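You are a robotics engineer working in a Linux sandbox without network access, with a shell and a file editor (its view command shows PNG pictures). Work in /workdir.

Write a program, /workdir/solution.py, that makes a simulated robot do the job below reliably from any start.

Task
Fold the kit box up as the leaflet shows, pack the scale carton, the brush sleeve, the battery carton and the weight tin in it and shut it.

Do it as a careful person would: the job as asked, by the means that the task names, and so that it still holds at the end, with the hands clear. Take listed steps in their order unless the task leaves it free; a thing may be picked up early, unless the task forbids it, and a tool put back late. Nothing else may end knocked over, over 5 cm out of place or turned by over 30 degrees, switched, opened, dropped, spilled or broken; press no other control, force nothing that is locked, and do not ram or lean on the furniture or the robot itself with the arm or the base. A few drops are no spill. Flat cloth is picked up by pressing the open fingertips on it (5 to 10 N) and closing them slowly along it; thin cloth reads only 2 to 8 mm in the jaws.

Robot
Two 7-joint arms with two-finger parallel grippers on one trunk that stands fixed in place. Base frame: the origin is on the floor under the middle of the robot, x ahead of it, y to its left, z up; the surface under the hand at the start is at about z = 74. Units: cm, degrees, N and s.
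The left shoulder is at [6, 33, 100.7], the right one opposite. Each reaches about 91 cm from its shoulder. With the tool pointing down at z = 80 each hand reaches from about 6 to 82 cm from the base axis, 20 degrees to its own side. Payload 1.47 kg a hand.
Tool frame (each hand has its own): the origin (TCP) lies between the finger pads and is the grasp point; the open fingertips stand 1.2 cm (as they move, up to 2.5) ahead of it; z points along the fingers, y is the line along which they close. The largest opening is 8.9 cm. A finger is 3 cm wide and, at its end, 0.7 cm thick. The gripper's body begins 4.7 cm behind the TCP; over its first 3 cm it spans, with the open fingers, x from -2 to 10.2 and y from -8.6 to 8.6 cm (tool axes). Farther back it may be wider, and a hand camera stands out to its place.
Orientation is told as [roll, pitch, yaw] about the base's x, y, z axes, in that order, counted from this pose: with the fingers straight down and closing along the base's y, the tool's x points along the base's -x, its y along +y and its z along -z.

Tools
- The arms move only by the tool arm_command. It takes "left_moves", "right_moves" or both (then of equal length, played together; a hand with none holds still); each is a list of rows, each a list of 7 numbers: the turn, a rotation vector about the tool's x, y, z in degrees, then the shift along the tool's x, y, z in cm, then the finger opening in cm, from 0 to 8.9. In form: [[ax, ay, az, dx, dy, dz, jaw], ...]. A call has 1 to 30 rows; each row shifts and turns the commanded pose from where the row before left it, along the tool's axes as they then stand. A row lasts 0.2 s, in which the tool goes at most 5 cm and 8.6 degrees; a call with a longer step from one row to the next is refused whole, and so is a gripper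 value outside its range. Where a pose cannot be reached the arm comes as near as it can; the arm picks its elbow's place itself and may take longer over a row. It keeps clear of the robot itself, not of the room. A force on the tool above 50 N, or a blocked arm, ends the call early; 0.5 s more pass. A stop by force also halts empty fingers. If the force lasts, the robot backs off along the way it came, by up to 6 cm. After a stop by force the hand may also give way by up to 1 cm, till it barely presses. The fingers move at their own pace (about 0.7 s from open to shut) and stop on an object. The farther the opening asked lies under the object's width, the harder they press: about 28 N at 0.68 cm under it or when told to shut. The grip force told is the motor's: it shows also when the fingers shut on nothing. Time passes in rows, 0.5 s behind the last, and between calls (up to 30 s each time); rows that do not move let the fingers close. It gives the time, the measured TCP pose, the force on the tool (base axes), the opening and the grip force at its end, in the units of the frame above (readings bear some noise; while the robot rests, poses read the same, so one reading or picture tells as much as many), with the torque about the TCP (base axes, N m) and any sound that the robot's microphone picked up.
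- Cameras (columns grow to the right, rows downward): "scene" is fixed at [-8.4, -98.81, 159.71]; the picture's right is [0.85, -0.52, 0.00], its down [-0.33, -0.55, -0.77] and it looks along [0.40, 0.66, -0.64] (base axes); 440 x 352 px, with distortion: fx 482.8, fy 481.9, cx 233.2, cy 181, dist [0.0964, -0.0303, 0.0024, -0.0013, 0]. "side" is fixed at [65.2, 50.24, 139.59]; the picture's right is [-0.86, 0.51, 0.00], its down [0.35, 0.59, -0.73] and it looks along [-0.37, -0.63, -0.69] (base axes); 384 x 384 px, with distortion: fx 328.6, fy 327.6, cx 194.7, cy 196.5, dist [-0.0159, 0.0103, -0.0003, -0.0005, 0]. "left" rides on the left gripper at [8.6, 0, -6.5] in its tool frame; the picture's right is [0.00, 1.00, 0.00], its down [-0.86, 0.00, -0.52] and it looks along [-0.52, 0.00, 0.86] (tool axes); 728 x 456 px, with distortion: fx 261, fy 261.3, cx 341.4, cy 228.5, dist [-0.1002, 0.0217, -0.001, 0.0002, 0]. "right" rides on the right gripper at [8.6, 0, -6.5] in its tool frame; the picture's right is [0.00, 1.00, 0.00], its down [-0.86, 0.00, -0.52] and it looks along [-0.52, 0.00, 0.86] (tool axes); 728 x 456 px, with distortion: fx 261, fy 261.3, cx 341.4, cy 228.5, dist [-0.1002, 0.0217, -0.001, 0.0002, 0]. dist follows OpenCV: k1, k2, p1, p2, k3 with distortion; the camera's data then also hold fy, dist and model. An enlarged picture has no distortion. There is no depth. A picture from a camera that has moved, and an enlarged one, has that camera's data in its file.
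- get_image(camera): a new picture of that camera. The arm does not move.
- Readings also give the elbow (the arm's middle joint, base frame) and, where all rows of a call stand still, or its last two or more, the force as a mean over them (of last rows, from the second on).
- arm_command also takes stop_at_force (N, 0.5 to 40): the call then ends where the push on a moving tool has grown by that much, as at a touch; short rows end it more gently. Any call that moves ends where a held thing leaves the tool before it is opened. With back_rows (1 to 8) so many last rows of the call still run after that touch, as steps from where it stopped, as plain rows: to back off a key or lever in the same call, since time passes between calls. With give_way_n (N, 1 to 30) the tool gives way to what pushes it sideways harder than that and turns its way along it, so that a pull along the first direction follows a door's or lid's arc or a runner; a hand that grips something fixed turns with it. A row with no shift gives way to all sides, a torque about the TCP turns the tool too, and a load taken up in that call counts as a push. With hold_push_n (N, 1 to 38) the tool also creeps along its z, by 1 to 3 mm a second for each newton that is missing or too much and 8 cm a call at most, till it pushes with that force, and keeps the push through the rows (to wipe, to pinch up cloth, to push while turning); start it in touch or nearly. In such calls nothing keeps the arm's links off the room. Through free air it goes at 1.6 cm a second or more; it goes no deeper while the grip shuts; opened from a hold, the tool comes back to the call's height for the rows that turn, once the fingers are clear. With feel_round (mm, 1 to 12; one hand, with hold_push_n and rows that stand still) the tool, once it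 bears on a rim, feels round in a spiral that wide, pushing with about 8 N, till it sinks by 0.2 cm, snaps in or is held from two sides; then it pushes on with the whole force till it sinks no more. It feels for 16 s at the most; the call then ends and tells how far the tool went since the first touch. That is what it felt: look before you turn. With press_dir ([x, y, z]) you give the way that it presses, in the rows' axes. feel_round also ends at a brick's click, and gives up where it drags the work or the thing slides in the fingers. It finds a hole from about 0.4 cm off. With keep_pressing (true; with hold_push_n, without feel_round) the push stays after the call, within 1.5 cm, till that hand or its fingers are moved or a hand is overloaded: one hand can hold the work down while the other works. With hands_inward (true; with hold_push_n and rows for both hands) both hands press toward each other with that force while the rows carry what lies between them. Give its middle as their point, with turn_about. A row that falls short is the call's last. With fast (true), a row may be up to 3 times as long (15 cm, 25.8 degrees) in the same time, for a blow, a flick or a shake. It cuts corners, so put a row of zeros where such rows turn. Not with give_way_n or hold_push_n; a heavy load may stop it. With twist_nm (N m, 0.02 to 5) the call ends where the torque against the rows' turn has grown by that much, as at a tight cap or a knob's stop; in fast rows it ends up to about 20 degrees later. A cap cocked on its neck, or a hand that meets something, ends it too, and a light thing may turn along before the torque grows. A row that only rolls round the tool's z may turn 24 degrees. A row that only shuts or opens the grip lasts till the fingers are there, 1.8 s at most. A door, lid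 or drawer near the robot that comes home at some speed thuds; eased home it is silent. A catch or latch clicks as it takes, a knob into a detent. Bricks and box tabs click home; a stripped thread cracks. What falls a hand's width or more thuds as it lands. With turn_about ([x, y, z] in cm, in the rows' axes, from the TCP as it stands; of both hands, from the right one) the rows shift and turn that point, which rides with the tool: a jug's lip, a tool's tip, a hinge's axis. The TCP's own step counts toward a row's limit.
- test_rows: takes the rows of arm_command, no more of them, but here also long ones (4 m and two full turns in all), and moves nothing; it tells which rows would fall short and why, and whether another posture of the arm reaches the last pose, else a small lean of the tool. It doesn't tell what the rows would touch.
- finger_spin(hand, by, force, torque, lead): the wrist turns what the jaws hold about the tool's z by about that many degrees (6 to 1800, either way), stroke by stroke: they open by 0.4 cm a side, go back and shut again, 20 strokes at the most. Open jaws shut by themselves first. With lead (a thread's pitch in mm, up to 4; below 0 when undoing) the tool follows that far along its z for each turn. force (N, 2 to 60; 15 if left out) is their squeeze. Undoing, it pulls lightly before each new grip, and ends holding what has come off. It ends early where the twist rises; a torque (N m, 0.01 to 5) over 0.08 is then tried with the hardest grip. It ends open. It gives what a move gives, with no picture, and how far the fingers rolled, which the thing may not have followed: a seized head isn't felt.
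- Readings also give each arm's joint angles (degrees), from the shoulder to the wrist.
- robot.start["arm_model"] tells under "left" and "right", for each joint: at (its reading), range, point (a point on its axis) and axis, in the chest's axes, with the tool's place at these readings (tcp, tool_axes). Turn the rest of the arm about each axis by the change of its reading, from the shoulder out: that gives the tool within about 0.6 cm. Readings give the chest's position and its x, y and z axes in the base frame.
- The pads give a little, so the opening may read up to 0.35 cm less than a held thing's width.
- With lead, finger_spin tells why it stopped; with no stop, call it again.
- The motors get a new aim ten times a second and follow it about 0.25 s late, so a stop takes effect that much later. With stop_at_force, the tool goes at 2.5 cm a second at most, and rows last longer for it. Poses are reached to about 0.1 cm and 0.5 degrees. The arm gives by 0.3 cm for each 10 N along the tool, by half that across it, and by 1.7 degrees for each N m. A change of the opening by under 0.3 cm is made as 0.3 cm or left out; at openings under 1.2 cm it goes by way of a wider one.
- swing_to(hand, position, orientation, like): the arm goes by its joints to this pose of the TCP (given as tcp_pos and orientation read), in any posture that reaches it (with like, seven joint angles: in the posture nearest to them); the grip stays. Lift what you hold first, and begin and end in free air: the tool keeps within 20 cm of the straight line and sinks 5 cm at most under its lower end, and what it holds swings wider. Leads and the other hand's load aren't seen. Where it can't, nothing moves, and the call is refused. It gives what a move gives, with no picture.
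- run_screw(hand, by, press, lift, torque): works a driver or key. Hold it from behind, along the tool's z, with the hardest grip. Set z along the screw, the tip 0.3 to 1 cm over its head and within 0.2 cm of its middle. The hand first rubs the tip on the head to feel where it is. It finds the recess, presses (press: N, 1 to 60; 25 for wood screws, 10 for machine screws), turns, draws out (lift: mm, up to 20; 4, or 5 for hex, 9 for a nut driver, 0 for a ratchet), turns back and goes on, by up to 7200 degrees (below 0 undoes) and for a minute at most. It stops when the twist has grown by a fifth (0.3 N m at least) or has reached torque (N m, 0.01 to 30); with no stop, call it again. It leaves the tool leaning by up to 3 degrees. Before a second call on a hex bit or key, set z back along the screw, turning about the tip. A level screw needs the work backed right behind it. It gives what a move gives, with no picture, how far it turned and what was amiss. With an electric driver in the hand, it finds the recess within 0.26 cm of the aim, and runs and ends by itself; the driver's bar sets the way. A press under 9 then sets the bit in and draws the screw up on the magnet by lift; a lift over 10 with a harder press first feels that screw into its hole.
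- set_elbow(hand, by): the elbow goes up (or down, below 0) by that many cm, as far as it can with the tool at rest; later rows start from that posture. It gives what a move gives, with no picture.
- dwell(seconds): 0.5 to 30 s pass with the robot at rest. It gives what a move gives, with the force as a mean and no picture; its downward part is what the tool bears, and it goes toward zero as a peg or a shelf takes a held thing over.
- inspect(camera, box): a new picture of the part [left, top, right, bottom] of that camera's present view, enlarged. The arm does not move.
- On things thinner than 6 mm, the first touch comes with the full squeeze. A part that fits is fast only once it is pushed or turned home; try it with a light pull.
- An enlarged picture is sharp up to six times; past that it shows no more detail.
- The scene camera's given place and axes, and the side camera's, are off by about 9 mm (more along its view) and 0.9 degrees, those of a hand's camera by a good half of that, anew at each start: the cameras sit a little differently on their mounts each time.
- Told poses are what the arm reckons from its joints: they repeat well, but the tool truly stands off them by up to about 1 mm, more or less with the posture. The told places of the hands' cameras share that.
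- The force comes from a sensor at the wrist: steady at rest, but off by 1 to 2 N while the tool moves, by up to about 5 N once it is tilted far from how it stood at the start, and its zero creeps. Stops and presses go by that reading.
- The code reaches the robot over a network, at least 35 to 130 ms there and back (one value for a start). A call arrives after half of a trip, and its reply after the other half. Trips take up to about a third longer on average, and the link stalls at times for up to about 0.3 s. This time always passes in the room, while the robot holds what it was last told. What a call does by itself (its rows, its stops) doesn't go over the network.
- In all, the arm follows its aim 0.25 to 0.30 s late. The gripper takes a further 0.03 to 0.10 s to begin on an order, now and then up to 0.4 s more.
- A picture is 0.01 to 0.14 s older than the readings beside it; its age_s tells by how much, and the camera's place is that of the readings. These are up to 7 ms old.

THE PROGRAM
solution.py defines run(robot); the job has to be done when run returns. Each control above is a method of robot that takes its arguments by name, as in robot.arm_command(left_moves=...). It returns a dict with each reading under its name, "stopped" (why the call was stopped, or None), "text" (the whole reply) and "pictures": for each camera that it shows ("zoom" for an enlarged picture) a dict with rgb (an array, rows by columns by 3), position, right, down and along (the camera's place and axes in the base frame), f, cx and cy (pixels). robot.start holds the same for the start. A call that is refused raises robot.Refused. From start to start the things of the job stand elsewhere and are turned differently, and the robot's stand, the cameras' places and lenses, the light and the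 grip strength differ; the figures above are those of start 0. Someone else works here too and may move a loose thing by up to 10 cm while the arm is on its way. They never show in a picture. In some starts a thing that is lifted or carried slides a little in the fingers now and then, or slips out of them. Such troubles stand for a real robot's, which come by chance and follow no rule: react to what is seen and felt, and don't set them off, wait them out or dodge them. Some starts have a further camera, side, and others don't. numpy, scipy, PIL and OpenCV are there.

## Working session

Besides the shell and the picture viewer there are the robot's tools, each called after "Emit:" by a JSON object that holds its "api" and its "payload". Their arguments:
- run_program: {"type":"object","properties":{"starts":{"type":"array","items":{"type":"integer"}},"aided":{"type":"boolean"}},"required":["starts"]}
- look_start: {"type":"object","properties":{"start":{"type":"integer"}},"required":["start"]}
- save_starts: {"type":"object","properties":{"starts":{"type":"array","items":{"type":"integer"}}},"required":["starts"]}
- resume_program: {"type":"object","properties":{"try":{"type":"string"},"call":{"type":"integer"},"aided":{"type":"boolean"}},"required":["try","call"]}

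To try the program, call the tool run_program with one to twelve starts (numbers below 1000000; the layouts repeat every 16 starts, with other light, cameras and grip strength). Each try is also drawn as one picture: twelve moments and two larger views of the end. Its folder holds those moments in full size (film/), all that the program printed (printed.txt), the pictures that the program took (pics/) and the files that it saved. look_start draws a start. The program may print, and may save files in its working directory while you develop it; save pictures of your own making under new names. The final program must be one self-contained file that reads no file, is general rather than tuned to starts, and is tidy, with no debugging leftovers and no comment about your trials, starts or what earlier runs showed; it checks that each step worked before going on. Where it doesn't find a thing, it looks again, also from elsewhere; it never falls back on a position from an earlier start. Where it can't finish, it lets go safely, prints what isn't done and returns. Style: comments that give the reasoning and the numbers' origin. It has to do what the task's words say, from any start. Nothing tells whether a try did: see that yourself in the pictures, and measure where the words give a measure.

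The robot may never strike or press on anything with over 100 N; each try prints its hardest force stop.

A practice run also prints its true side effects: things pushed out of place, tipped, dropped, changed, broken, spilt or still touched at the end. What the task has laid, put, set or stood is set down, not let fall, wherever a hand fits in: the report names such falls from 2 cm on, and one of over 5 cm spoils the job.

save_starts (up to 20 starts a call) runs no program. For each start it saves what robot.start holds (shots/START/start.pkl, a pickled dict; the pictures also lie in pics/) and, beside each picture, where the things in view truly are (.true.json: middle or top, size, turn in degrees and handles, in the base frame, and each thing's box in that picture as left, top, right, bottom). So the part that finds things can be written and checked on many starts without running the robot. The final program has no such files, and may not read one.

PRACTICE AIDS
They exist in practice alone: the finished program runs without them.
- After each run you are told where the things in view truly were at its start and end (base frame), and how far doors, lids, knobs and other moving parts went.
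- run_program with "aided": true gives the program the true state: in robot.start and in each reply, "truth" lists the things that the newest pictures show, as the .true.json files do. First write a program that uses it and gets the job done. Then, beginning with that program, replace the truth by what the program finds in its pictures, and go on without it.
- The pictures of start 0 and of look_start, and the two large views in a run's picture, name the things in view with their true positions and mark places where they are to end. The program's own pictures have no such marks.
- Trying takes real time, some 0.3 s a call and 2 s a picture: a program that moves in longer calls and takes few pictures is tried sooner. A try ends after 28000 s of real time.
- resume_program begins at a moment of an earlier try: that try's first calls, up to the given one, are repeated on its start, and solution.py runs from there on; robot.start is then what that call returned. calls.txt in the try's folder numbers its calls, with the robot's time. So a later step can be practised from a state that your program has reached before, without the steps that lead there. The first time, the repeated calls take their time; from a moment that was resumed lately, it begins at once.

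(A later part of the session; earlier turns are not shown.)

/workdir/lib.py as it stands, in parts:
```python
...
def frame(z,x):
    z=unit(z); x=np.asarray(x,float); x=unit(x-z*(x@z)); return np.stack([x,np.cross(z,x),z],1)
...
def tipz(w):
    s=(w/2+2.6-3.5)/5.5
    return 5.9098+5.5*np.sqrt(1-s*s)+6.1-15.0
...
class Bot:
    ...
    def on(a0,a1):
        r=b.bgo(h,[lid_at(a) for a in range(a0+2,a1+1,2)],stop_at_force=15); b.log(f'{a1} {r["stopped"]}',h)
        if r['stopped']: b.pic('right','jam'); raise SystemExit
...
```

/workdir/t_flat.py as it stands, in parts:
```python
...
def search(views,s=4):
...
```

```bash
cd /workdir
cat > src/a_geom.py <<'E'
"""Fold the kit box, pack the four goods and shut it.

Units are cm, degrees and N. Most poses are given in the box's frame: its origin is on the table
under the middle of the box's floor, v points to the front wall (the robot's left once the blank
lies straight) and u to the far side wall (away from the robot).
"""
import re

import cv2
import numpy as np
from scipy.ndimage import gaussian_filter1d
from scipy.optimize import least_squares, minimize
from scipy.spatial.transform import Rotation

TABLE = 74.0
CARD = 0.3
U, V, UP = np.eye(3)


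class Failed(Exception):
    """A step did not work and cannot be put right."""


# ---------------------------------------------------------------------------------- geometry

def vec(*a):
    return np.array(a, float)


def norm(v):
    return np.linalg.norm(v, axis=-1)


def unit(v):
    return v / np.maximum(norm(v), 1e-9)[..., None]


def sin(a):
    return np.sin(np.radians(a))


def cos(a):
    return np.cos(np.radians(a))


def rot(axis, degrees):
    return Rotation.from_rotvec(unit(axis) * np.radians(degrees)).as_matrix()


def heading(v):
    return np.degrees(np.arctan2(v[1], v[0]))


def rising(e, angle):
    """The level direction e, raised by an angle."""
    return e * cos(angle) + UP * sin(angle)


def sweep(start, end, step):
    """Evenly spaced values from start to end, both included."""
    return np.linspace(start, end, int(np.ceil(abs(end - start) / step)) + 1)


def tool(camera, lean_to=U, lean=0.0):
    """Tool axes: fingers down, camera on the given side, then the wrist leant toward lean_to."""
    return rot(np.cross(UP, lean_to), lean) @ np.stack([camera, np.cross(-UP, camera), -UP], 1)


def tip_ahead(jaw):
    """How far the fingertips stand ahead of the TCP: they swing on links 5.5 long."""
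    return np.sqrt(5.5 ** 2 - (jaw / 2 - 0.9) ** 2) - 2.99


def tip_points(jaw, fingers=(-1, 1)):
    """Fingertips in tool axes: pads 3.2 x 0.6 with round corners, and a bar behind each."""
    z = tip_ahead(jaw)
    pads = [(s * (1.2 + 0.4 * sin(a)), f * (jaw / 2 + t), z - 0.4 + 0.4 * cos(a))
            for f in fingers for s in (-1, 1) for t in (0, 0.6) for a in (0, 22, 45, 68, 90)]
    return np.array(pads + [(s * 0.8, f * (jaw / 2 + 1.3), z - 0.8)
                            for f in fingers for s in (-1, 1)])


def foremost(points, direction, softness=0.12):
    """Where a set of points first meets a plane that it moves toward; smooth as it turns."""
    depth = points @ direction
    weight = np.exp((depth - depth.max()) / softness)
    middle = weight @ points / weight.sum()
    return middle + direction * (depth.max() - middle @ direction)


def touching(point, normal, axes):
    """The pose in which the shut fingertips touch a surface at this point."""
    return point - foremost(tip_points(0) @ axes.T, -normal), axes, 0.0


E
cat > src/b_robot.py <<'E'
# -------------------------------------------------------------------------------------- arms

class Link:
    """The robot, its latest readings and its two hands."""

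    def __init__(self, robot):
        self.robot, self.reading, self.heard = robot, robot.start, ''
        self.left, self.right = Hand(self, 'left', 1), Hand(self, 'right', -1)

    def call(self, control, **arguments):
        reply = getattr(self.robot, control)(**arguments)
        if 'left_tcp_pos' in reply:
            self.reading = reply
        self.heard += str(reply.get('heard') or '')
        return reply

    def dwell(self, seconds):
        self.call('dwell', seconds=seconds)

    def play(self, paths, step=4.0, may_stop=False, **options):
        """Take hands through their lists of (position, axes, opening); tell what stopped them."""
        poses = {hand: [(*hand.aim, hand.jaw)] for hand in paths}
        for goals in zip(*paths.values()):
            legs = [(poses[hand], *poses[hand][-1], *goal) for hand, goal in zip(paths, goals)]
            turns = [Rotation.from_matrix(r0.T @ r1).as_rotvec() for _, _, r0, _, _, r1, _ in legs]
            longest = max(norm(p1 - p0) for _, p0, _, _, p1, _, _ in legs)
            count = max(1, int(np.ceil(max(longest / step, np.degrees(norm(turns).max()) / 8) - 1e-6)))
            for (out, p0, r0, j0, p1, _, j1), turn in zip(legs, turns):
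                out += [(p0 + (p1 - p0) * t, r0 @ Rotation.from_rotvec(turn * t).as_matrix(),
                         j0 if j1 is None else j1) for t in np.arange(1, count + 1) / count]
        done, total = 0, len(next(iter(poses.values()))) - 1
        while done < total:
            end = min(done + 30, total)
            moves = {hand.name + '_moves': [
                [*map(float, Rotation.from_matrix(r0.T @ r1).as_rotvec(degrees=True)),
                 *map(float, r0.T @ (p1 - p0)), float(jaw)]
                for (p0, r0, _), (p1, r1, jaw) in zip(poses[hand][done:end], poses[hand][done + 1:])]
                for hand in paths}
            reply = self.call('arm_command', **moves, **options)
            stopped = reply['stopped']
            short = [key for key in reply if 'out of reach' in key]
            for hand in paths:
                hand.aim, hand.jaw = poses[hand][end][:2], poses[hand][end][2]
                if stopped or short or 'hold_push_n' in options:
                    hand.aim = hand.pose
            if short:
                raise Failed(short[0])
            if stopped and 'left the tool' in stopped and not may_stop:
                # Card that slips off the empty fingers reads as a lost load: just go on.
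                rest = done + int(re.search(r'row (\d+)', stopped).group(1))
                return self.play({hand: poses[hand][rest:] for hand in paths}, step, **options)
            if stopped and not (may_stop or 'stop_at_force' in options):
                raise Failed(stopped)
            if stopped:
                return stopped
            done = end
        return None


class Hand:
    def __init__(self, link, name, side):
        self.link, self.name, self.side = link, name, side
        self.aim, self.jaw = self.pose, float(np.clip(self.width, 0, 8.9))
        self.mount = np.zeros(6)    # the camera's error: shift and turn in its own axes

    @property
    def pose(self):
        reading = self.link.reading
        turn = Rotation.from_euler('xyz', reading[self.name + '_orientation'], degrees=True)
        return vec(*reading[self.name + '_tcp_pos']), turn.as_matrix() @ tool(-U)

    @property
    def force(self):
        return vec(*self.link.reading[self.name + '_force'])

    @property
    def width(self):
        return self.link.reading[self.name + '_grip_width']

    def follow(self, path, **options):
        return self.link.play({self: path}, **options)

    def move(self, position, axes=None, jaw=None, **options):
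        return self.follow([(position, self.aim[1] if axes is None else axes, jaw)], **options)

    def shift(self, by, **options):
        return self.move(self.aim[0] + by, **options)

    def grip(self, jaw):
        self.move(self.aim[0], jaw=jaw, may_stop=True)

    def pushing(self, force, direction=-UP):
        """The options for a call that keeps up a push along a direction of the base frame."""
        return dict(hold_push_n=force, press_dir=[float(x) for x in self.aim[1].T @ direction])

    def press(self, force, rows, **options):
        """Press down where the hand stands."""
        return self.follow([(*self.aim, None)] * rows, **self.pushing(force), **options)

    def come_off(self, by):
        """Leave a contact. A push leaves the robot's aim off the tool, so take it up anew."""
        self.shift(by, may_stop=True)
        self.aim = self.pose

    def travel(self, position, axes, jaw=None):
        """A move through free air. The last joint ends where the camera points at the shoulder,
        so the hand rolls the other way round."""
        def split(p, r):
            axis = np.cross(-UP, r[:, 2])
            lean = unit(axis) * np.arctan2(norm(axis), -r[2, 2])
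            stop = heading(vec(6, 33 * self.side, 0) - p) % 360
            return lean, stop + (heading(Rotation.from_rotvec(-lean).apply(r[:, 0])) - stop) % 360

        start = self.aim[0]
        (lean0, roll0), (lean1, roll1) = split(*self.aim), split(position, axes)
        turn = abs(roll1 - roll0) + np.degrees(norm(lean1 - lean0))
        path = [(start + (position - start) * t,
                 Rotation.from_rotvec(lean0 + (lean1 - lean0) * t).as_matrix()
                 @ tool(rot(UP, roll0 + (roll1 - roll0) * t) @ U), jaw)
                for t in sweep(0, 1, 1 / max(1, norm(position - start) / 3.5, turn / 7.9))[1:]]
        self.follow(path)
        self.aim = self.pose    # small errors add up from call to call: free air shows them
        self.move(position, axes)

    def home(self):
        """Take up the plain posture, elbow over the shoulder, from which all later moves start."""
        try:
            self.move(vec(40, self.aim[0][1], 106), jaw=8.9)
        except Failed:
            pass    # a joint at its end: the swing frees it
        self.link.call('swing_to', hand=self.name, position=[40, 33 * self.side, 104],
                       orientation=[0, 0, 180], like=[0, -25, 0, 128, 0, 77, 0])
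        self.aim = self.pose


E
cat > src/c_box.py <<'E'
# ----------------------------------------------------------------------------- the box's model

def mirrored(*half):
    return [*half, *[(-u, v) for u, v in reversed(half)]]


# Each panel of the flat blank, measured from pictures: what it hangs on, and its outline, whose
# last and first corner are the ends of its crease.
PANELS = {
    'floor': (None, mirrored((9.65, -7.65), (9.65, 7.65))),
    'front wall': ('floor', mirrored((9.75, 7.65), (9.75, 12.98))),
    'wall top': ('front wall', mirrored((9.6, 12.98), (9.6, 13.67))),
    'inner wall': ('wall top', mirrored((9.3, 13.67), (9.05, 18.87))),
    'back wall': ('floor', mirrored((9.75, -7.63), (9.75, -12.93))),
    'lid': ('back wall', mirrored((9.15, -12.93), (9.15, -27.2))),
    'flap': ('lid', mirrored((8.5, -27.2), (7.4, -31.7))),
}
SIDES = {'near': -1, 'far': 1}
for where, s in SIDES.items():
    PANELS[where + ' side'] = 'floor', [(s * 9.65, -7.33), (s * 15, -7.33), (s * 15, 7.33), (s * 9.65, 7.33)]
    PANELS[where + ' wing'] = 'lid', [(s * u, v) for u, v in (
        (9.15, -13.4), (11.3, -14.9), (12.75, -16.5), (13.5, -18.5), (13.5, -24.8), (9.15, -26.5))]
    for end, t in (('front', 1), ('back', -1)):
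        PANELS[f'{where} {end} ear'] = where + ' side', [(s * u, t * v) for u, v in (
            (9.9, 7.33), (9.9, 13.25), (13.85, 13.25), (14.85, 11.3), (14.85, 7.33))]


def crease_of(name):
    """A point of a panel's crease, the direction in which the panel leaves it, and its length."""
    outline = np.array([(*corner, CARD / 2) for corner in PANELS[name][1]])
    middle, along = (outline[0] + outline[-1]) / 2, unit(outline[0] - outline[-1])
    out = np.cross(along, UP)
    out *= np.sign(out @ (outline.mean(0) - middle))
    return middle, out, ((outline - middle) @ out).max()


CREASES = {name: crease_of(name) for name in PANELS if name != 'floor'}


class Box:
    """Where the box stands (x, y, yaw) and how far each of its creases is folded."""

    def __init__(self, pose):
        self.pose = vec(*pose)
        self.angles = dict.fromkeys(CREASES, 0.0)

    @property
    def axes(self):
        return rot(UP, self.pose[2])

    def at(self, *point):
        point = point[0] if len(point) == 1 else vec(*point)
        return vec(*self.pose[:2], TABLE) + point @ self.axes.T

    def local(self, point):
        return (point - self.at(0, 0, 0)) @ self.axes

    def put(self, position, axes, jaw=None):
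        return self.at(position), self.axes @ axes, jaw

    def path(self, poses):
        return [self.put(*pose) for pose in poses]

    def folded(self, name, changed={}):
        """The turn and shift that take a panel from the flat blank to where it stands."""
        if name == 'floor':
            return np.eye(3), np.zeros(3)
        turn, shift = self.folded(PANELS[name][0], changed)
        point, out, _ = CREASES[name]
        own = rot(np.cross(out, UP), changed.get(name, self.angles[name]))
        return turn @ own, shift + turn @ (point - own @ point)


E
cat > src/e_steps.py <<'E'
# ------------------------------------------------------------------------------------ the job

def front_point(front, top, inner, along, u=0.0):
    """A point on the inner wall, along cm from its crease, for these three crease angles."""
    return (vec(u, 7.65, CARD / 2) + 5.33 * rising(V, front) + 0.69 * rising(V, front + top)
            + along * rising(V, front + top + inner))


def lid_point(back, lid, along, u=0.0):
    """A point on the lid, along cm from its crease, for these two crease angles."""
    return vec(u, -7.63, CARD / 2) + 5.3 * rising(-V, back) + along * rising(-V, back + lid)


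def behind(hinge, out, length, angle, radius, axes):
    """The pose in which a shut finger's back lies against the outer face of a raised panel.
    Up to 90 degrees the panel's edge rides on the finger; beyond, the fingertip presses the face."""
    along, normal = rising(out, angle), rising(out, angle - 90)
    finger = -np.sign(axes[:, 1] @ out)
    if angle <= 90:
        edge = hinge + along * length + normal * CARD / 2
        overlap = min(edge[2] - 0.2, np.interp(angle, [40, 90], [2.4, length - radius + 0.8]))
        edge -= out * np.interp(angle, [15, 30, 60, 90], [0, 0.3, 0.3, 0])
        return edge - axes @ vec(0, finger * 1.3, tip_ahead(0) - overlap), axes, 0.0
    tip = foremost(tip_points(0, [finger]) @ axes.T, -normal)
    return hinge + along * radius + normal * CARD / 2 - tip, axes, 0.0


def behind_lid(angle):
    """The finger's pose behind the lid; the angle is the back wall's and the lid's together."""
    lid = max(angle - 90, min(12, angle / 5))
    axes = tool(U, -V, np.interp(angle, [100, 160], [0, 30]))
    return behind(lid_point(angle - lid, lid, 0, -3.5), -V, 14.4, angle,
                  np.interp(angle, [90, 170], [13.2, 10.5]), axes)


class Job(Eyes):
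    # ---- holding and moving the box

    def hold(self, hand, point, axes):
        """Pin the box with shut fingers. The hand keeps pressing while the other one works."""
        position, _, _ = touching(point, UP, axes)
        hand.travel(*self.box.put(position + UP * 12, axes, 0.0))
        hand.move(self.box.at(position + UP * 0.4))
        hand.press(35, 10, keep_pressing=True)
        # A leaning arm yields askew and would drag the box: give way, at about 20 N a cm.
        hand.follow([(hand.aim[0] + hand.force * vec(1, 1, 0) / 20, hand.aim[1], None)] * 4,
                    keep_pressing=True, **hand.pushing(35))

    def let_go(self, hand):
        hand.press(1, 3)
        hand.come_off(UP * 2)
        hand.shift(UP * 11)

    def slide_blank(self, goal):
        """Press the flat blank with both hands and slide it to a pose."""
        box, link = self.box, self.link
        spots = {self.right: vec(0, -17, CARD + tip_ahead(0)), self.left: vec(0, 10, CARD + tip_ahead(0))}
        for hand, spot in spots.items():
            hand.travel(*box.put(spot + UP * 12, tool(V * hand.side), 0.0))
        link.play({hand: [(box.at(spot + UP * 0.4), hand.aim[1], None)] for hand, spot in spots.items()})
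        link.play({hand: [(*hand.aim, None)] * 6 for hand in spots}, hold_push_n=12)
        change, middle = goal - box.pose, box.at(0, 0, 0)
        parts = sweep(0, 1, 0.5 / max(norm(change[:2]), abs(change[2]) * 0.3, 0.5))[1:]
        link.play({hand: [(middle + vec(*change[:2], 0) * t + rot(UP, change[2] * t) @ (hand.aim[0] - middle),
                           rot(UP, change[2] * t) @ hand.aim[1], None) for t in parts]
                   for hand in spots}, hold_push_n=12)
        link.play({hand: [(hand.aim[0] + UP * z, hand.aim[1], None) for z in (1, 14)] for hand in spots})
        for hand in spots:
            hand.aim = hand.pose
        box.pose = goal.copy()

    def place_blank(self):
        """Lay the blank straight, with room for a finger all round it."""
        self.survey()
        for _ in range(4):
            goal = vec(self.leaflet_x - 20, self.board_y - 19.15 - 3, 0)
            if norm(self.box.pose[:2] - goal[:2]) < 1 and abs(self.box.pose[2]) < 3:
                return
            self.slide_blank(goal)
            self.left.travel(*self.box.put(vec(0, 24, 22), tool(V)))
            self.look(self.right, 0, -10, -V, 24)
        raise Failed('the blank does not slide to its place')

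    # ---- raising a panel that lies flat

    def stroke(self, hand, edge, out, radius, camera, force, angles):
        """Set one pad on the table by a panel's edge, push against the edge and rise along an arc:
        friction takes the edge up. Tell through how many of the angles it stayed on the pad."""
        box, jaw, gap = self.box, 4.0, 0.6
        axes = tool(camera, out, 6)
        pad = axes @ vec(0, np.sign(axes[:, 1] @ out) * jaw / 2, tip_ahead(jaw))
        start = edge + out * gap - pad
        hand.travel(*box.put(start + UP * 6, axes, jaw))
        hand.move(box.at(start + UP * 0.35))
        free = hand.force
        hand.press(6, 4, may_stop=True)
        hand.shift(box.axes @ -out * (gap + 0.1 + force / 16), step=0.12, may_stop=True, **hand.pushing(6))
        kept = 0
        for a0, a1 in zip([0, *angles], angles):
            centre = hand.aim[0] - box.axes @ rising(out, a0) * radius
            arc = np.linspace(a0, a1, min(int(radius * (a1 - a0) / 8), 30))
            hand.follow([(centre + box.axes @ rising(out, a) * radius, hand.aim[1], None) for a in arc],
                        may_stop=True, **hand.pushing(force, box.axes @ -out))
            if norm(hand.force - free) < 1.3:
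                break
            kept += 1
        hand.shift(box.axes @ out * ((start - box.local(hand.aim[0])) @ out), step=0.7, may_stop=True)
        hand.come_off(UP)
        return kept

    def lift(self, hand, name, hinge, length, camera, view, first_radius=None):
        """Bend a flat panel up so far that it stays off the table and a finger fits behind it.
        Flat card takes 13 N to start; once its edge is off the table, 5 N carry it further."""
        out = CREASES[name][1]
        edge = hinge * vec(1, 1, 0) + out * length
        for _ in range(4):
            started = self.stroke(hand, edge, out, first_radius or length, camera, 13, [25, 40])
            self.look(hand, *view, camera, scan={name: (0, 30)})
            if started:
                raised = self.stroke(hand, edge, out, length, camera, 5, [35, 62])
                self.look(hand, *view, camera, scan={name: (0, 50)})
                if raised == 2:
                    return
        raise Failed(f'the {name} does not come off the table')

    def push_over(self, hand, hinge, out, length, camera, angle, trail):
        """Push a raised panel over with the back of a shut finger and hold it there a while."""
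        def at(a):
            axes = tool(camera, out, np.interp(a, [90, 150], [0, trail]))
            return behind(hinge, out, length, a, length - 0.9, axes)

        box = self.box
        start, axes, _ = at(15)
        start = start + out * 0.8
        hand.travel(*box.put(start + UP * 7, axes, 0.0))
        hand.move(box.at(start), step=2)
        hand.follow(box.path(map(at, sweep(15, 90, 5))))
        hand.follow(box.path(map(at, sweep(95, angle, 5))), stop_at_force=25)
        self.link.dwell(12)
        hand.follow(box.path(map(at, sweep(angle, 70, 8))))
        hand.shift(UP * 6)

    def fold_flat_panel(self, name, across, camera, angle, view, trail=0):
        hand = self.right
        point, out, length = CREASES[name]
        hinge = point + across
        self.look(hand, *view, camera)
        self.lift(hand, name, hinge, length, camera, view)
        self.push_over(hand, hinge, out, length, camera, angle, trail)
        self.look(hand, *view, camera, scan={name: (40, 115)})

    # ---- ears

    def sweep_ear(self, hand, side, end, angle):
        """Swing an ear in with the fingertip just over the floor; a higher push tips the side wall."""
        hinge, inward, outward = vec(side * 9.65, end * 7.33, 0), -U * side, V * end

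        def at(a, clear=0.0):
            along, ahead = outward * cos(a) + inward * sin(a), inward * cos(a) - outward * sin(a)
            axes = tool(outward, -ahead, 10)
            points = tip_points(0) @ axes.T
            tip = foremost(points * vec(1, 1, 0), ahead) + UP * points[:, 2].min()
            return hinge + along * 4.3 - ahead * CARD / 2 - inward * clear + UP * 0.65 - tip, axes, 0.0

        box = self.box
        start, axes, _ = at(0, 2.4)
        hand.travel(*box.put(start + UP * 9, axes, 0.0))
        if hand.move(box.at(start), stop_at_force=8):
            raise Failed('something is in the way beside an ear')
        hand.follow(box.path([at(0, 1.3), *map(at, sweep(0, angle, 10))]), step=1, stop_at_force=15)
        self.link.dwell(8)
        hand.follow(box.path(map(at, sweep(angle, 60, 15))), step=1.5)
        hand.shift(UP * 8)

    def fold_ear(self, hand, where, end, angle):
        side, toward = SIDES[where], 1 if end == 'front' else -1
        name, view = f'{where} {end} ear', (side * 8, toward * 8)
        self.look(hand, *view, V * toward, scan={where + ' side': (65, 100)})
        self.sweep_ear(hand, side, toward, angle)
        self.look(hand, *view, V * toward, scan={where + ' side': (65, 100), name: (40, 125)})

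    # ---- front wall

    def crease_inner_wall(self):
        """Take the inner wall by its faces and turn it. A push on its face would bend only the
        crease of the wall top, and the wall would later jam edge-on against the floor."""
        hand, box = self.left, self.box

        def at(front, top, inner, jaw, along=5.2):
            return front_point(front, top, inner, along), tool(U, V, 90 - front - top - inner), jaw

        position, axes = front_point(38, 0, 0, 6.4), tool(U, V, 45)
        hand.travel(*box.put(position - axes[:, 2] * 6 + UP * 2, axes, 8.0))
        hand.move(box.at(position), step=2)
        hand.follow(box.path(at(44 + 8 * t, 0, 0, 7 - 5.5 * t, 6.2 - t) for t in sweep(0, 1, 0.2)))
        hand.grip(0.0)
        hand.follow(box.path(at(np.interp(t, [0, 0.6], [52, 8]), 5 * t, 122 * t, 0.0)
                             for t in sweep(0.04, 1, 0.04)), stop_at_force=30)
        self.link.dwell(8)
        hand.follow(box.path(at(np.interp(t, [0.3, 1], [8, 55]), 5, np.interp(t, [0, 0.6], [122, 70]), 0.0)
                             for t in sweep(0.07, 1, 0.07)))
        self.link.dwell(3)
        hand.follow(box.path(at(a, 5, 70, 0.0) for a in (50, 45, 40, 35)))
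        hand.grip(4.0)
        hand.shift(hand.aim[1][:, 2] * -6)

    def roll_front_wall(self):
        """Stand the front wall up with one finger and draw the inner wall down with the other."""
        hand, box = self.left, self.box

        def outer_tip(point, lean, jaw):
            # The hand works off the middle and leans outward, to leave room for the other hand.
            axes = tool(U, V, lean)
            outer = np.sign(axes[:, 1] @ V)
            axes = axes @ rot(V, 12 * outer)
            return point + U * 3 - axes @ vec(0, outer * jaw / 2, tip_ahead(jaw)), axes, jaw

        def raising(a):
            height = np.interp(a, [22, 60], [4.2, 3.2])
            point = vec(0, 7.65, CARD / 2) + height * rising(V, a) + CARD / 2 * rising(V, a - 90)
            return outer_tip(point, np.interp(a, [40, 90], [48, 42]), 8.9)

        def closing(a):
            top = np.interp(a, [120, 180], [20, 55])
            inner = front_point(89, top, a - top, np.interp(a, [90, 180], [3.9, 3.2])) + CARD / 2 * rising(V, a)
            lean = np.interp(a, [50, 90, 130, 170], [48, 34, 16, 0])
            jaw = (7.8 - inner[1]) / cos(lean)
            return outer_tip(inner + jaw * rising(V, -lean), lean, jaw)

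        position, axes, _ = raising(22)
        hand.travel(*box.put(position - axes[:, 2] * 6 + UP * 6, axes, 8.9))
        hand.follow(box.path([(position - axes[:, 2] * 4, axes), (position, axes)]), step=2)
        hand.follow(box.path(map(raising, sweep(30, 86, 4))))
        for angles in (sweep(45, 120, 5), sweep(125, 165, 5), (170, 175, 180, 180, 180)):
            if hand.follow(box.path(map(closing, angles)), step=1, stop_at_force=20):
                raise Failed('the inner wall jams')

    def press_tabs_home(self):
        hand, box = self.right, self.box
        self.let_go(hand)
        position, axes, _ = touching(vec(-5.5, 7.2, 5.95), UP, tool(-V, -U, 35))
        hand.travel(*box.put(vec(-9, -6, 18), axes, 0.0))
        hand.follow(box.path((position + by, axes) for by in (vec(-1, -4, 4), UP * 2, UP * 0.3)), step=2)
        self.link.heard = ''
        for force in (10, 20, 25, 30, 38):
            hand.press(force, 5)
            if self.link.heard.count('click') >= 2:
                break
        hand.come_off(UP * 2)
        hand.shift(box.axes @ vec(-4, 0, 4))
        hand.travel(*box.put(vec(-8, -22, 22), tool(-V)))
        if 'click' not in self.link.heard:
            raise Failed('the tabs do not click into their slots')

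    def draw_tray(self):
        """Draw the tray by its front wall to the board, where the left hand reaches all of it."""
        hand, box = self.left, self.box
        hand.grip(0.5)
        way = self.board_y - 7.8 - 4.5 - box.pose[1]
        hand.shift(V * way, step=0.8)
        box.pose[1] += way
        hand.grip(4.0)
        hand.shift(UP * 9)

    # ---- back wall and lid

    def steady(self):
        self.look(self.left, 0, 2, V, 22)
        self.hold(self.left, vec(3, 7.3, 5.65), tool(V, V, 25))

    def push_lid(self, start, end):
        hand, box = self.right, self.box
        position, axes, _ = behind_lid(start)
        position = position - V * 1.5
        hand.travel(*box.put(position + UP * 9, axes, 0.0))
        hand.move(box.at(position), step=2)
        hand.follow(box.path(map(behind_lid, sweep(start, end, 3))), step=1.5)

    def raise_back_wall(self):
        """Lift the lid by its flap until a finger fits under it, then push the wall upright."""
        hand, box = self.right, self.box

        def at(lid, flap, jaw, along=4.5):
            return lid_point(lid, 0, 14.27, -2) + along * rising(-V, flap), tool(U, V, flap - 90), jaw

        self.look(hand, -6, -24, U, 20, scan={'flap': (40, 110)})
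        position, axes, _ = at(0, 75, 6.0, 5.4)
        hand.travel(*box.put(position - axes[:, 2] * 6, axes, 6.0))
        hand.move(box.at(position), step=2)
        hand.follow(box.path([at(0, 75, 3.0, 4.9), at(0, 75, 0.0), at(0, 75, 0.0)]))
        hand.follow(box.path(at(a, 75 + 0.9 * a, 0.0) for a in sweep(3, 54, 3)))
        self.link.dwell(3)
        hand.follow(box.path(at(a, 72 + a, 0.0) for a in sweep(50, 26, 4)))
        hand.grip(4.0)
        hand.shift(hand.aim[1][:, 2] * -5)
        self.push_lid(12, 110)
        self.link.dwell(10)
        hand.follow(box.path(map(behind_lid, sweep(100, 40, 10))))
        hand.shift(UP * 6)
        self.look(hand, -6, -18, U, 28, scan={'back wall': (10, 80), 'lid': (-5, 30)})
        hand.travel(*box.put(vec(-4, -32, 26), tool(U)))

    def shut(self):
        left, right, box = self.left, self.right, self.box

        def swing(start, end):
            if right.follow(box.path(map(behind_lid, sweep(start + 2, end, 2))), stop_at_force=15):
                raise Failed('the lid is blocked')

        def tucking(v):
            axes = tool(V, V, 10)
            return box.put(vec(3, v, 6.15) - axes @ vec(-1.6, 0, tip_ahead(0)), axes, 0.0)

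        self.steady()
        self.look(right, -6, -18, U, 28)
        self.push_lid(min(box.angles['back wall'] + box.angles['lid'], 45) - 8, 100)
        swing(100, 124)
        left.press(1, 3)
        left.come_off(UP * 0.6)
        left.move(*tucking(11), step=1)
        swing(124, 156)
        left.move(*tucking(5.8), step=0.4)
        swing(156, 168)
        left.move(*tucking(10), step=1)
        left.shift(box.axes @ vec(0, 6, 8))
        swing(168, 180)
        self.link.dwell(10)
        right.shift(UP * 2, step=0.1)
        right.shift(UP * 10)
        self.look(right, -6, -4, U, 22, scan={'back wall': (75, 95), 'lid': (40, 100)})
        self.look(right, 0, -10, -V, 18)

    # ---- the whole

    def fold_tray(self):
        left, right, box = self.left, self.right, self.box
        right.travel(*box.put(vec(-11, -8, 18), tool(-V)))
        self.hold(left, vec(0, 4, CARD), tool(-V, V, 45))
        for where, side in SIDES.items():
            self.fold_flat_panel(where + ' side', -3 * V, -V, 150, (side * 11, -8))
        for where in ('far', 'near'):
            self.fold_ear(right, where, 'back', 148)
        self.let_go(left)
        left.travel(*box.put(vec(0, 20, 20), tool(V)))
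        self.hold(right, vec(0, -5, CARD), tool(U, -V, 42))
        for where in ('far', 'near'):
            self.fold_ear(left, where, 'front', 140)
        self.lift(left, 'front wall', vec(0, 7.65, CARD / 2), 11.22, U, (-4, 14), 5.9)
        self.crease_inner_wall()
        self.look(left, -4, 14, U, scan={'front wall': (5, 60), 'inner wall': (30, 100)})
        self.roll_front_wall()
        self.press_tabs_home()
        box.angles.update({name: 90.0 for name in CREASES if re.search('side|front|top|inner', name)})
        self.draw_tray()

    def fold_lid(self):
        left, box = self.left, self.box
        self.look(left, -5, -2, U, 22)
        self.hold(left, vec(0, -17, CARD), tool(U, V, 35))
        for where, side in SIDES.items():
            self.fold_flat_panel(where + ' wing', -2.5 * V, -V, 150, (side * 10, -27))
        self.fold_flat_panel('flap', -2 * U, U, 122, (-6, -30), trail=30)
        self.right.travel(*box.put(vec(-6, -34, 22), tool(U)))
        self.let_go(left)
        self.steady()
        self.raise_back_wall()
        self.let_go(left)

E
cat > src/f_pack.py <<'E'
    def pack(self):
        hand, box = self.left, self.box
        for name, (size, (u, v), turn) in GOODS.items():
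            self.look(hand, 0, 0, V, 22)
            width = size[1]
            for _ in range(4):
                place, yaw = self.find(name)
                grasp = place + UP * (0.8 + tip_ahead(width))
                axes = tool(rot(UP, yaw % 180) @ U)
                hand.travel(grasp + UP * 10, axes, width + 2.4)
                self.glance(name)
                hand.move(grasp + UP * 2.2, step=2)
                again, _ = self.glance(name)
                if norm(again - place) > 0.4:
                    hand.shift(UP * 8)
                    continue
                hand.move(grasp, stop_at_force=5)
                hand.grip(width + 0.3)
                hand.grip(width - 0.3)
                hand.shift(UP * 7, step=1.5)
                if hand.width > width - 0.2:
                    break
            goal = box.at(u, v, CARD + 0.8 + tip_ahead(width))
            self.glance(name)
            hand.travel(vec(*goal[:2], hand.aim[0][2]), box.axes @ tool(U if turn else V))
            self.glance(name)
            hand.move(goal + UP * 1.2, step=1.5)
            hand.move(goal - UP * 0.3, step=0.2, stop_at_force=3)
            hand.grip(width + 0.6)
            hand.shift(UP * 8, step=2)


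def run(robot):
    job = Job(robot)
    try:
        job.place_blank()
        job.fold_tray()
        job.fold_lid()
        job.pack()
        job.shut()
    except Failed as error:
        print('Not done:', error)
E
cat > src/d_eyes.py <<'E'
GOODS = {'scale carton': ((10, 5.6, 2.1), (-3.8, -0.3), 0), 'brush sleeve': ((9.6, 2.2, 1.7), (1.9, -0.3), 0),
         'battery carton': ((4.8, 2.4, 1.7), (6.0, -3.1), 90), 'weight tin': ((4.2, 4.2, 1.9), (6.0, 1.9), 90)}


class Eyes:
    def __init__(self, robot):
        self.link = Link(robot)
        self.left, self.right = self.link.left, self.link.right

    def snap(self, hand, tag):
        p = self.link.call('get_image', camera=hand.name)['pictures'][hand.name]
        record(self, hand, p, tag)

    def survey(self):
        for hand in (self.right, self.left):
            hand.home()
        for hand, y in ((self.right, -18), (self.left, -2)):
            for x, dy, camera in ((42, -6 * hand.side, -V * hand.side), (50, 0, U), (42, 6 * hand.side, V * hand.side)):
                hand.travel(vec(x, y + dy, 104), tool(camera))
                self.snap(hand, 'survey')
            hand.travel(vec(40, 36 * hand.side, 104), tool(V * hand.side))
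        self.box = Box(true_pose())
        t = TRUTH['goods board']
        self.board = vec(*t['centre'])
        self.leaflet_x = FOOT[int(np.argmin([norm(self.box.pose[:2] - k[:2]) for k in FOOT]))][2]
        e = rot(UP, t['yaw'] % 180) @ U
        self.board_y = self.board[1] - 8.5 / e[1] - (self.leaflet_x - 20 - self.board[0]) * e[0] / e[1]

    def look(self, hand, u, v, camera, height=18, scan={}):
        hand.travel(*self.box.put(vec(u, v, height), tool(camera)))
        self.snap(hand, 'look ' + ','.join(scan))
        self.box.pose = true_pose()
        self.box.angles.update(true_angles())

    def find(self, name):
        self.left.travel(vec(self.board[0], self.board[1] - 2, 96), tool(V), 8.9)
        return self.glance(name)

    def glance(self, name):
        self.snap(self.left, 'glance ' + name)
        t = TRUTH[name]
        return vec(*t['centre'][:2], 74.9), t['yaw']


FOOT = np.array([(37.5, -12.6, 62), (48.1, -22.7, 64.5), (47.2, -19.6, 67.5), (45.6, -14.4, 73), (46.3, -10.5, 65), (39.7, -18.9, 66), (35.8, -7.3, 58.8), (46.5, -15.5, 65),
                 (43.6, -17, 59.5), (49.1, -16.9, 69.5), (43.1, -18.7, 63), (39.6, -18.1, 62), (46.6, -11.2, 63), (46, -13.6, 68), (38.4, -25.4, 68), (43.2, -17.9, 63.5)])


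E
cat > dev.py <<'E'


# ---- development hooks
import pickle, sys, os
from PIL import Image
TRUTH = {}
NAMES = {'near side': 'right side', 'far side': 'left side', 'near wing': 'right lid wing', 'far wing': 'left lid wing', 'flap': 'lid flap',
         'near front ear': 'right front ear', 'far front ear': 'left front ear', 'near back ear': 'right back ear', 'far back ear': 'left back ear'}
def true_pose():
    t = TRUTH['kit box']; pose = vec(*t['centre'][:2], (t['yaw'] + 360) % 360 - 180)
    return pose
def true_angles():
    return {n: TRUTH['kit box ' + NAMES.get(n, n)]['now'] for n in CREASES if 'kit box ' + NAMES.get(n, n) in TRUTH}
LOG = open('log.txt', 'w'); COUNT = [0, 0]; TOLD = {}; JOB = []
def say(*a): print(*a, file=LOG, flush=True)
def record(job, hand, p, tag):
    COUNT[1] += 1; box = getattr(job, 'box', None)
    pickle.dump(dict(p, tag=tag, hand=hand.name, truth=dict(TRUTH), call=COUNT[0], mount=hand.mount, state=box and (box.pose.copy(), dict(box.angles)), jaws=(job.left.jaw, job.right.jaw),
                     read={k: v for k, v in job.link.reading.items() if k.startswith(('left_', 'right_'))}), open(f'p{COUNT[0]:04d}.pkl', 'wb'))
_call = Link.call
def call(self, control, **kw):
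    r = _call(self, control, **kw); COUNT[0] += 1
    for t in r.get('truth') or []: TRUTH[t['name']] = t
    f = sys._getframe(1); names = []
    while f:
        if isinstance(f.f_locals.get('self'), Eyes):
            if not JOB: JOB.append(f.f_locals['self'])
            names.append(f'{f.f_code.co_name}:{f.f_lineno}')
        f = f.f_back
    box = getattr(JOB[0], 'box', None) if JOB else None
    out = f"{COUNT[0]} t{self.reading['time']:.0f} {names[0] if names else ''} {control if control != 'arm_command' else ''}"
    for h in (self.left, self.right):
        if h.name + '_moves' in kw or control == 'dwell' and norm(h.force) > 2:
            p, F = (box.local(h.pose[0]), h.force @ box.axes) if box else (h.pose[0], h.force)
            out += f" {h.name[0].upper()}({p[0]:.1f} {p[1]:.1f} {p[2]:.1f}) F({F[0]:.0f} {F[1]:.0f} {F[2]:.0f}) w{h.width}"
    if 'kit box' in TRUTH:
        now = {''.join(w[0] for w in n.split()) if ' ' in n else n: round(a) for n, a in true_angles().items()}
        now = {**{(n.replace('near ', 'n').replace('far ', 'f').replace('front ear', 'fe').replace('back ear', 'be').replace('front wall', 'fw').replace('wall top', 'wt').replace('inner wall', 'iw').replace('back wall', 'bw')): round(a) for n, a in true_angles().items()}}
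        now['box'] = ','.join(f'{x:g}' for x in true_pose()) + (f"/{TRUTH['kit box']['tilt']}" if TRUTH['kit box']['tilt'] else '')
        for n in GOODS:
            if n in TRUTH: now[n.split()[0]] = ','.join(f'{x:g}' for x in (*TRUTH[n]['centre'], TRUTH[n]['yaw'], TRUTH[n]['tilt']))
        out += ''.join(f' {k}={v}' for k, v in now.items() if TOLD.get(k, 0) != v); TOLD.update(now)
    if r.get('stopped'): out += ' STOP ' + r['stopped'][:90].replace('stopped in ', '').replace('the force on the tool changed by as much as was asked', 'touch').split(';')[0]
    if r.get('heard'): out += f" HEARD {r['heard']}"
    for k in r:
        if 'out of reach' in k: out += f' SHORT {r[k]}'
    say(out)
    return r
Link.call = call
E
cat > mk2.sh <<'E'
#!/bin/sh
cd /workdir; cat src/*.py dev.py "$@" > solution.py; python3 -m py_compile solution.py
E
chmod +x mk2.sh; ./mk2.sh; python3 - <<'E'
exec(open('/workdir/src/a_geom.py').read())
import lib
print(tip_ahead(0),lib.tipz(0),tip_ahead(8.9),lib.tipz(8.9), np.abs(tool(U,V,20)-lib.hand(U,V,20)).max(), np.abs(tool(-U)-lib.R0).max())
E
```

```text
2.4358639865002143 2.4356639865002165 1.2108927622589931 1.2106927622589936 0.0 0.0
```

```bash
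cd /workdir && sed -i 's/hand.travel(\*box.put(vec(-8, -22, 22), tool(-V)))/hand.travel(*box.put(vec(-8, -30, 22), tool(-V)))/' src/e_steps.py && ./mk2.sh
```

```text
(no output)
```

Emit:
{"api": "run_program", "payload": {"starts": [19,22], "aided": true}}

```text
start 19: the program ran to its end; ended at 346 s after 188 calls; force stops 0; side effects: kit is still touched; picture: runs/059_start19/film.png
truly, at the start (base frame, cm): kit box middle [45.6, -14.4, 74.1], turned 151.0 degrees; scale carton middle [43.8, 17.3, 75.9], turned 85.0 degrees; kit box inside top [45.6, -14.5, 74.3], turned 151.0 degrees; brush sleeve middle [51.8, 16.6, 75.7], turned 85.0 degrees; battery carton middle [57.7, 15.1, 75.7], turned 85.0 degrees; weight tin middle [64.3, 16.5, 75.8], turned 85.0 degrees; kit box back wall middle [40.6, -23.4, 74.1], turned to -0.0 degrees (shut 90.0, open 0.0); kit box right side middle [34.9, -8.4, 74.1], turned to -0.0 degrees (shut 90.0, open 0.0); kit box right back ear middle [29.9, -17.3, 74.1], turned to 0.0 degrees (shut 90.0, open 0.0); kit box left side middle [56.4, -20.4, 74.1], turned to -0.0 degrees (shut 90.0, open 0.0); kit box left back ear middle [51.4, -29.3, 74.1], turned to 0.0 degrees (shut 90.0, open 0.0); kit box front wall middle [50.7, -5.4, 74.1], turned to -0.0 degrees (shut 90.0, open 0.0); kit box lid middle [35.8, -31.9, 74.1], turned to -0.0 degrees (shut 90.0, open 0.0); kit box wall top middle [52.1, -2.8, 74.1], turned to -0.0 degrees (shut 90.0, open 0.0); kit box right front ear middle [39.9, 0.6, 74.1], turned to -0.0 degrees (shut 90.0, open 0.0); kit box right lid wing middle [25.9, -26.7, 74.1], turned to 0.0 degrees (shut 90.0, open 0.0)
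truly, at the end (base frame, cm): kit box middle [52.9, -14.0, 74.1], turned 178.0 degrees; scale carton middle [43.8, 17.3, 75.9], turned 85.0 degrees; kit box inside top [52.9, -14.2, 74.3], turned 178.0 degrees; brush sleeve middle [51.8, 16.6, 75.7], turned 85.0 degrees; battery carton middle [57.7, 15.1, 75.7], turned 85.0 degrees; weight tin middle [64.3, 16.5, 75.8], turned 85.0 degrees; kit box back wall middle [52.6, -24.4, 74.2], turned to 0.0 degrees (shut 90.0, open 0.0); kit box left back ear middle [59.9, -21.8, 77.2], turned to 84.9 degrees (shut 90.0, open 0.0); kit box right back ear middle [45.6, -21.4, 77.1], turned to 86.1 degrees (shut 90.0, open 0.0); kit box left side middle [63.0, -14.3, 76.8], turned to 80.6 degrees (shut 90.0, open 0.0); kit box right side middle [42.9, -13.8, 76.8], turned to 83.4 degrees (shut 90.0, open 0.0); kit box left front ear middle [63.3, -4.1, 76.8], turned to -0.9 degrees (shut 90.0, open 0.0); kit box lid middle [52.3, -34.2, 74.2], turned to -0.0 degrees (shut 90.0, open 0.0); kit box front wall middle [53.2, -3.7, 74.2], turned to 0.0 degrees (shut 90.0, open 0.0); kit box left lid wing middle [63.5, -34.8, 74.2], turned to 0.1 degrees (shut 90.0, open 0.0); kit box right lid wing middle [41.1, -34.2, 74.2], turned to 0.1 degrees (shut 90.0, open 0.0)
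truly, parts that move: kit box back wall turns from 90 (shut) to 0 (open) degrees: -0 at the start, -0 to -0 on the way, 0 at the end; kit box right side turns from 90 (shut) to 0 (open) degrees: -0 at the start, -0 to 145.6 on the way, 83.4 at the end; kit box right back ear turns from 90 (shut) to 0 (open) degrees: 0 at the start, -26.1 to 145.6 on the way, 86.1 at the end; kit box left side turns from 90 (shut) to 0 (open) degrees: -0 at the start, -0 to 141.1 on the way, 80.6 at the end; kit box left back ear turns from 90 (shut) to 0 (open) degrees: 0 at the start, -13.4 to 143.8 on the way, 84.9 at the end; kit box front wall turns from 90 (shut) to 0 (open) degrees: -0 at the start, -0 to 0.1 on the way, 0 at the end; kit box lid turns from 90 (shut) to 0 (open) degrees: -0 at the start, -0 to -0 on the way, -0 at the end; kit box wall top turns from 90 (shut) to 0 (open) degrees: -0 at the start, -0 to 0.1 on the way, 0.1 at the end
Not done: left hand out of reach, approached as far as the arm can

start 22: the program ran to its end; ended at 979 s after 575 calls; force stops 0; side effects: none; picture: runs/059_start22/film.png
truly, at the start (base frame, cm): kit box middle [35.8, -7.3, 74.1], turned 166.0 degrees; scale carton middle [48.4, 22.2, 75.9], turned -92.0 degrees; kit box inside top [35.8, -7.4, 74.3], turned 166.0 degrees; brush sleeve middle [40.4, 22.4, 75.7], turned -92.0 degrees; battery carton middle [34.5, 23.6, 75.7], turned -92.0 degrees; weight tin middle [27.9, 21.9, 75.8], turned -92.0 degrees; kit box left lid wing middle [41.9, -29.8, 74.1], turned to 0.0 degrees (shut 90.0, open 0.0); kit box left back ear middle [45.3, -20.1, 74.1], turned to 0.0 degrees (shut 90.0, open 0.0); kit box lid middle [31.0, -26.8, 74.1], turned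 to -0.0 degrees (shut 90.0, open 0.0); kit box lid flap middle [28.8, -35.9, 74.1], turned to 0.0 degrees (shut 90.0, open 0.0); kit box back wall middle [33.4, -17.3, 74.1], turned to -0.0 degrees (shut 90.0, open 0.0); kit box left side middle [47.8, -10.2, 74.1], turned to 0.0 degrees (shut 90.0, open 0.0); kit box right lid wing middle [20.1, -24.5, 74.1], turned to 0.0 degrees (shut 90.0, open 0.0); goods board middle [38.4, 22.5, 74.4], turned -92.0 degrees; duster middle [71.8, -39.8, 76.1], its own corners [[65.7, -42.5, 74.1], [62.3, -34.9, 74.4], [73.2, -44.9, 78.2], [77.3, -48.2, 74.1]], 21% lying open; kit box right back ear middle [21.5, -14.3, 74.1], turned to 0.0 degrees (shut 90.0, open 0.0)
truly, at the end (base frame, cm): kit box middle [38.0, 2.3, 74.1], turned 178.0 degrees; scale carton middle [34.2, 2.1, 75.3], turned -91.0 degrees; kit box inside top [38.0, 2.1, 74.3], turned 178.0 degrees; brush sleeve middle [39.9, 2.0, 75.1], turned -91.0 degrees; battery carton middle [44.0, -1.1, 75.1], turned 179.0 degrees; weight tin middle [44.0, 4.0, 75.2], turned 178.0 degrees; kit box wall top middle [38.2, 9.6, 79.5], turned to 85.8 degrees (shut 90.0, open 0.0); kit box back wall middle [37.7, -5.5, 76.8], turned to 87.6 degrees (shut 90.0, open 0.0); kit box lid middle [38.0, 1.6, 79.4], turned to 92.7 degrees (shut 90.0, open 0.0); goods board middle [38.4, 22.5, 74.4], turned -92.0 degrees; kit box left back ear middle [44.5, -5.3, 76.8], turned to 89.5 degrees (shut 90.0, open 0.0); kit box right back ear middle [31.0, -4.8, 76.8], turned to 89.5 degrees (shut 90.0, open 0.0); kit box front wall middle [38.3, 10.0, 76.8], turned to 89.5 degrees (shut 90.0, open 0.0); kit box inner wall middle [38.2, 9.3, 76.9], turned to 93.4 degrees (shut 90.0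, open 0.0); kit box lid flap middle [38.2, 8.8, 77.1], turned to 87.0 degrees (shut 90.0, open 0.0); kit box left front ear middle [45.0, 9.4, 76.8], turned to 89.6 degrees (shut 90.0, open 0.0)
truly, parts that move: kit box left lid wing turns from 90 (shut) to 0 (open) degrees: 0 at the start, 0 to 145.9 on the way, 87.6 at the end; kit box left back ear turns from 90 (shut) to 0 (open) degrees: 0 at the start, -12.5 to 144.2 on the way, 89.5 at the end; kit box lid turns from 90 (shut) to 0 (open) degrees: -0 at the start, -2.4 to 92.7 on the way, 92.7 at the end; kit box lid flap turns from 90 (shut) to 0 (open) degrees: 0 at the start, 0 to 120.2 on the way, 87 at the end; kit box back wall turns from 90 (shut) to 0 (open) degrees: -0 at the start, -1.4 to 89.2 on the way, 87.6 at the end; kit box left side turns from 90 (shut) to 0 (open) degrees: 0 at the start, 0 to 140.7 on the way, 89.1 at the end; kit box right lid wing turns from 90 (shut) to 0 (open) degrees: 0 at the start, 0 to 147.7 on the way, 88.1 at the end; kit box right back ear turns from 90 (shut) to 0 (open) degrees: 0 at the start, -26.4 to 145.9 on the way, 89.5 at the end
```

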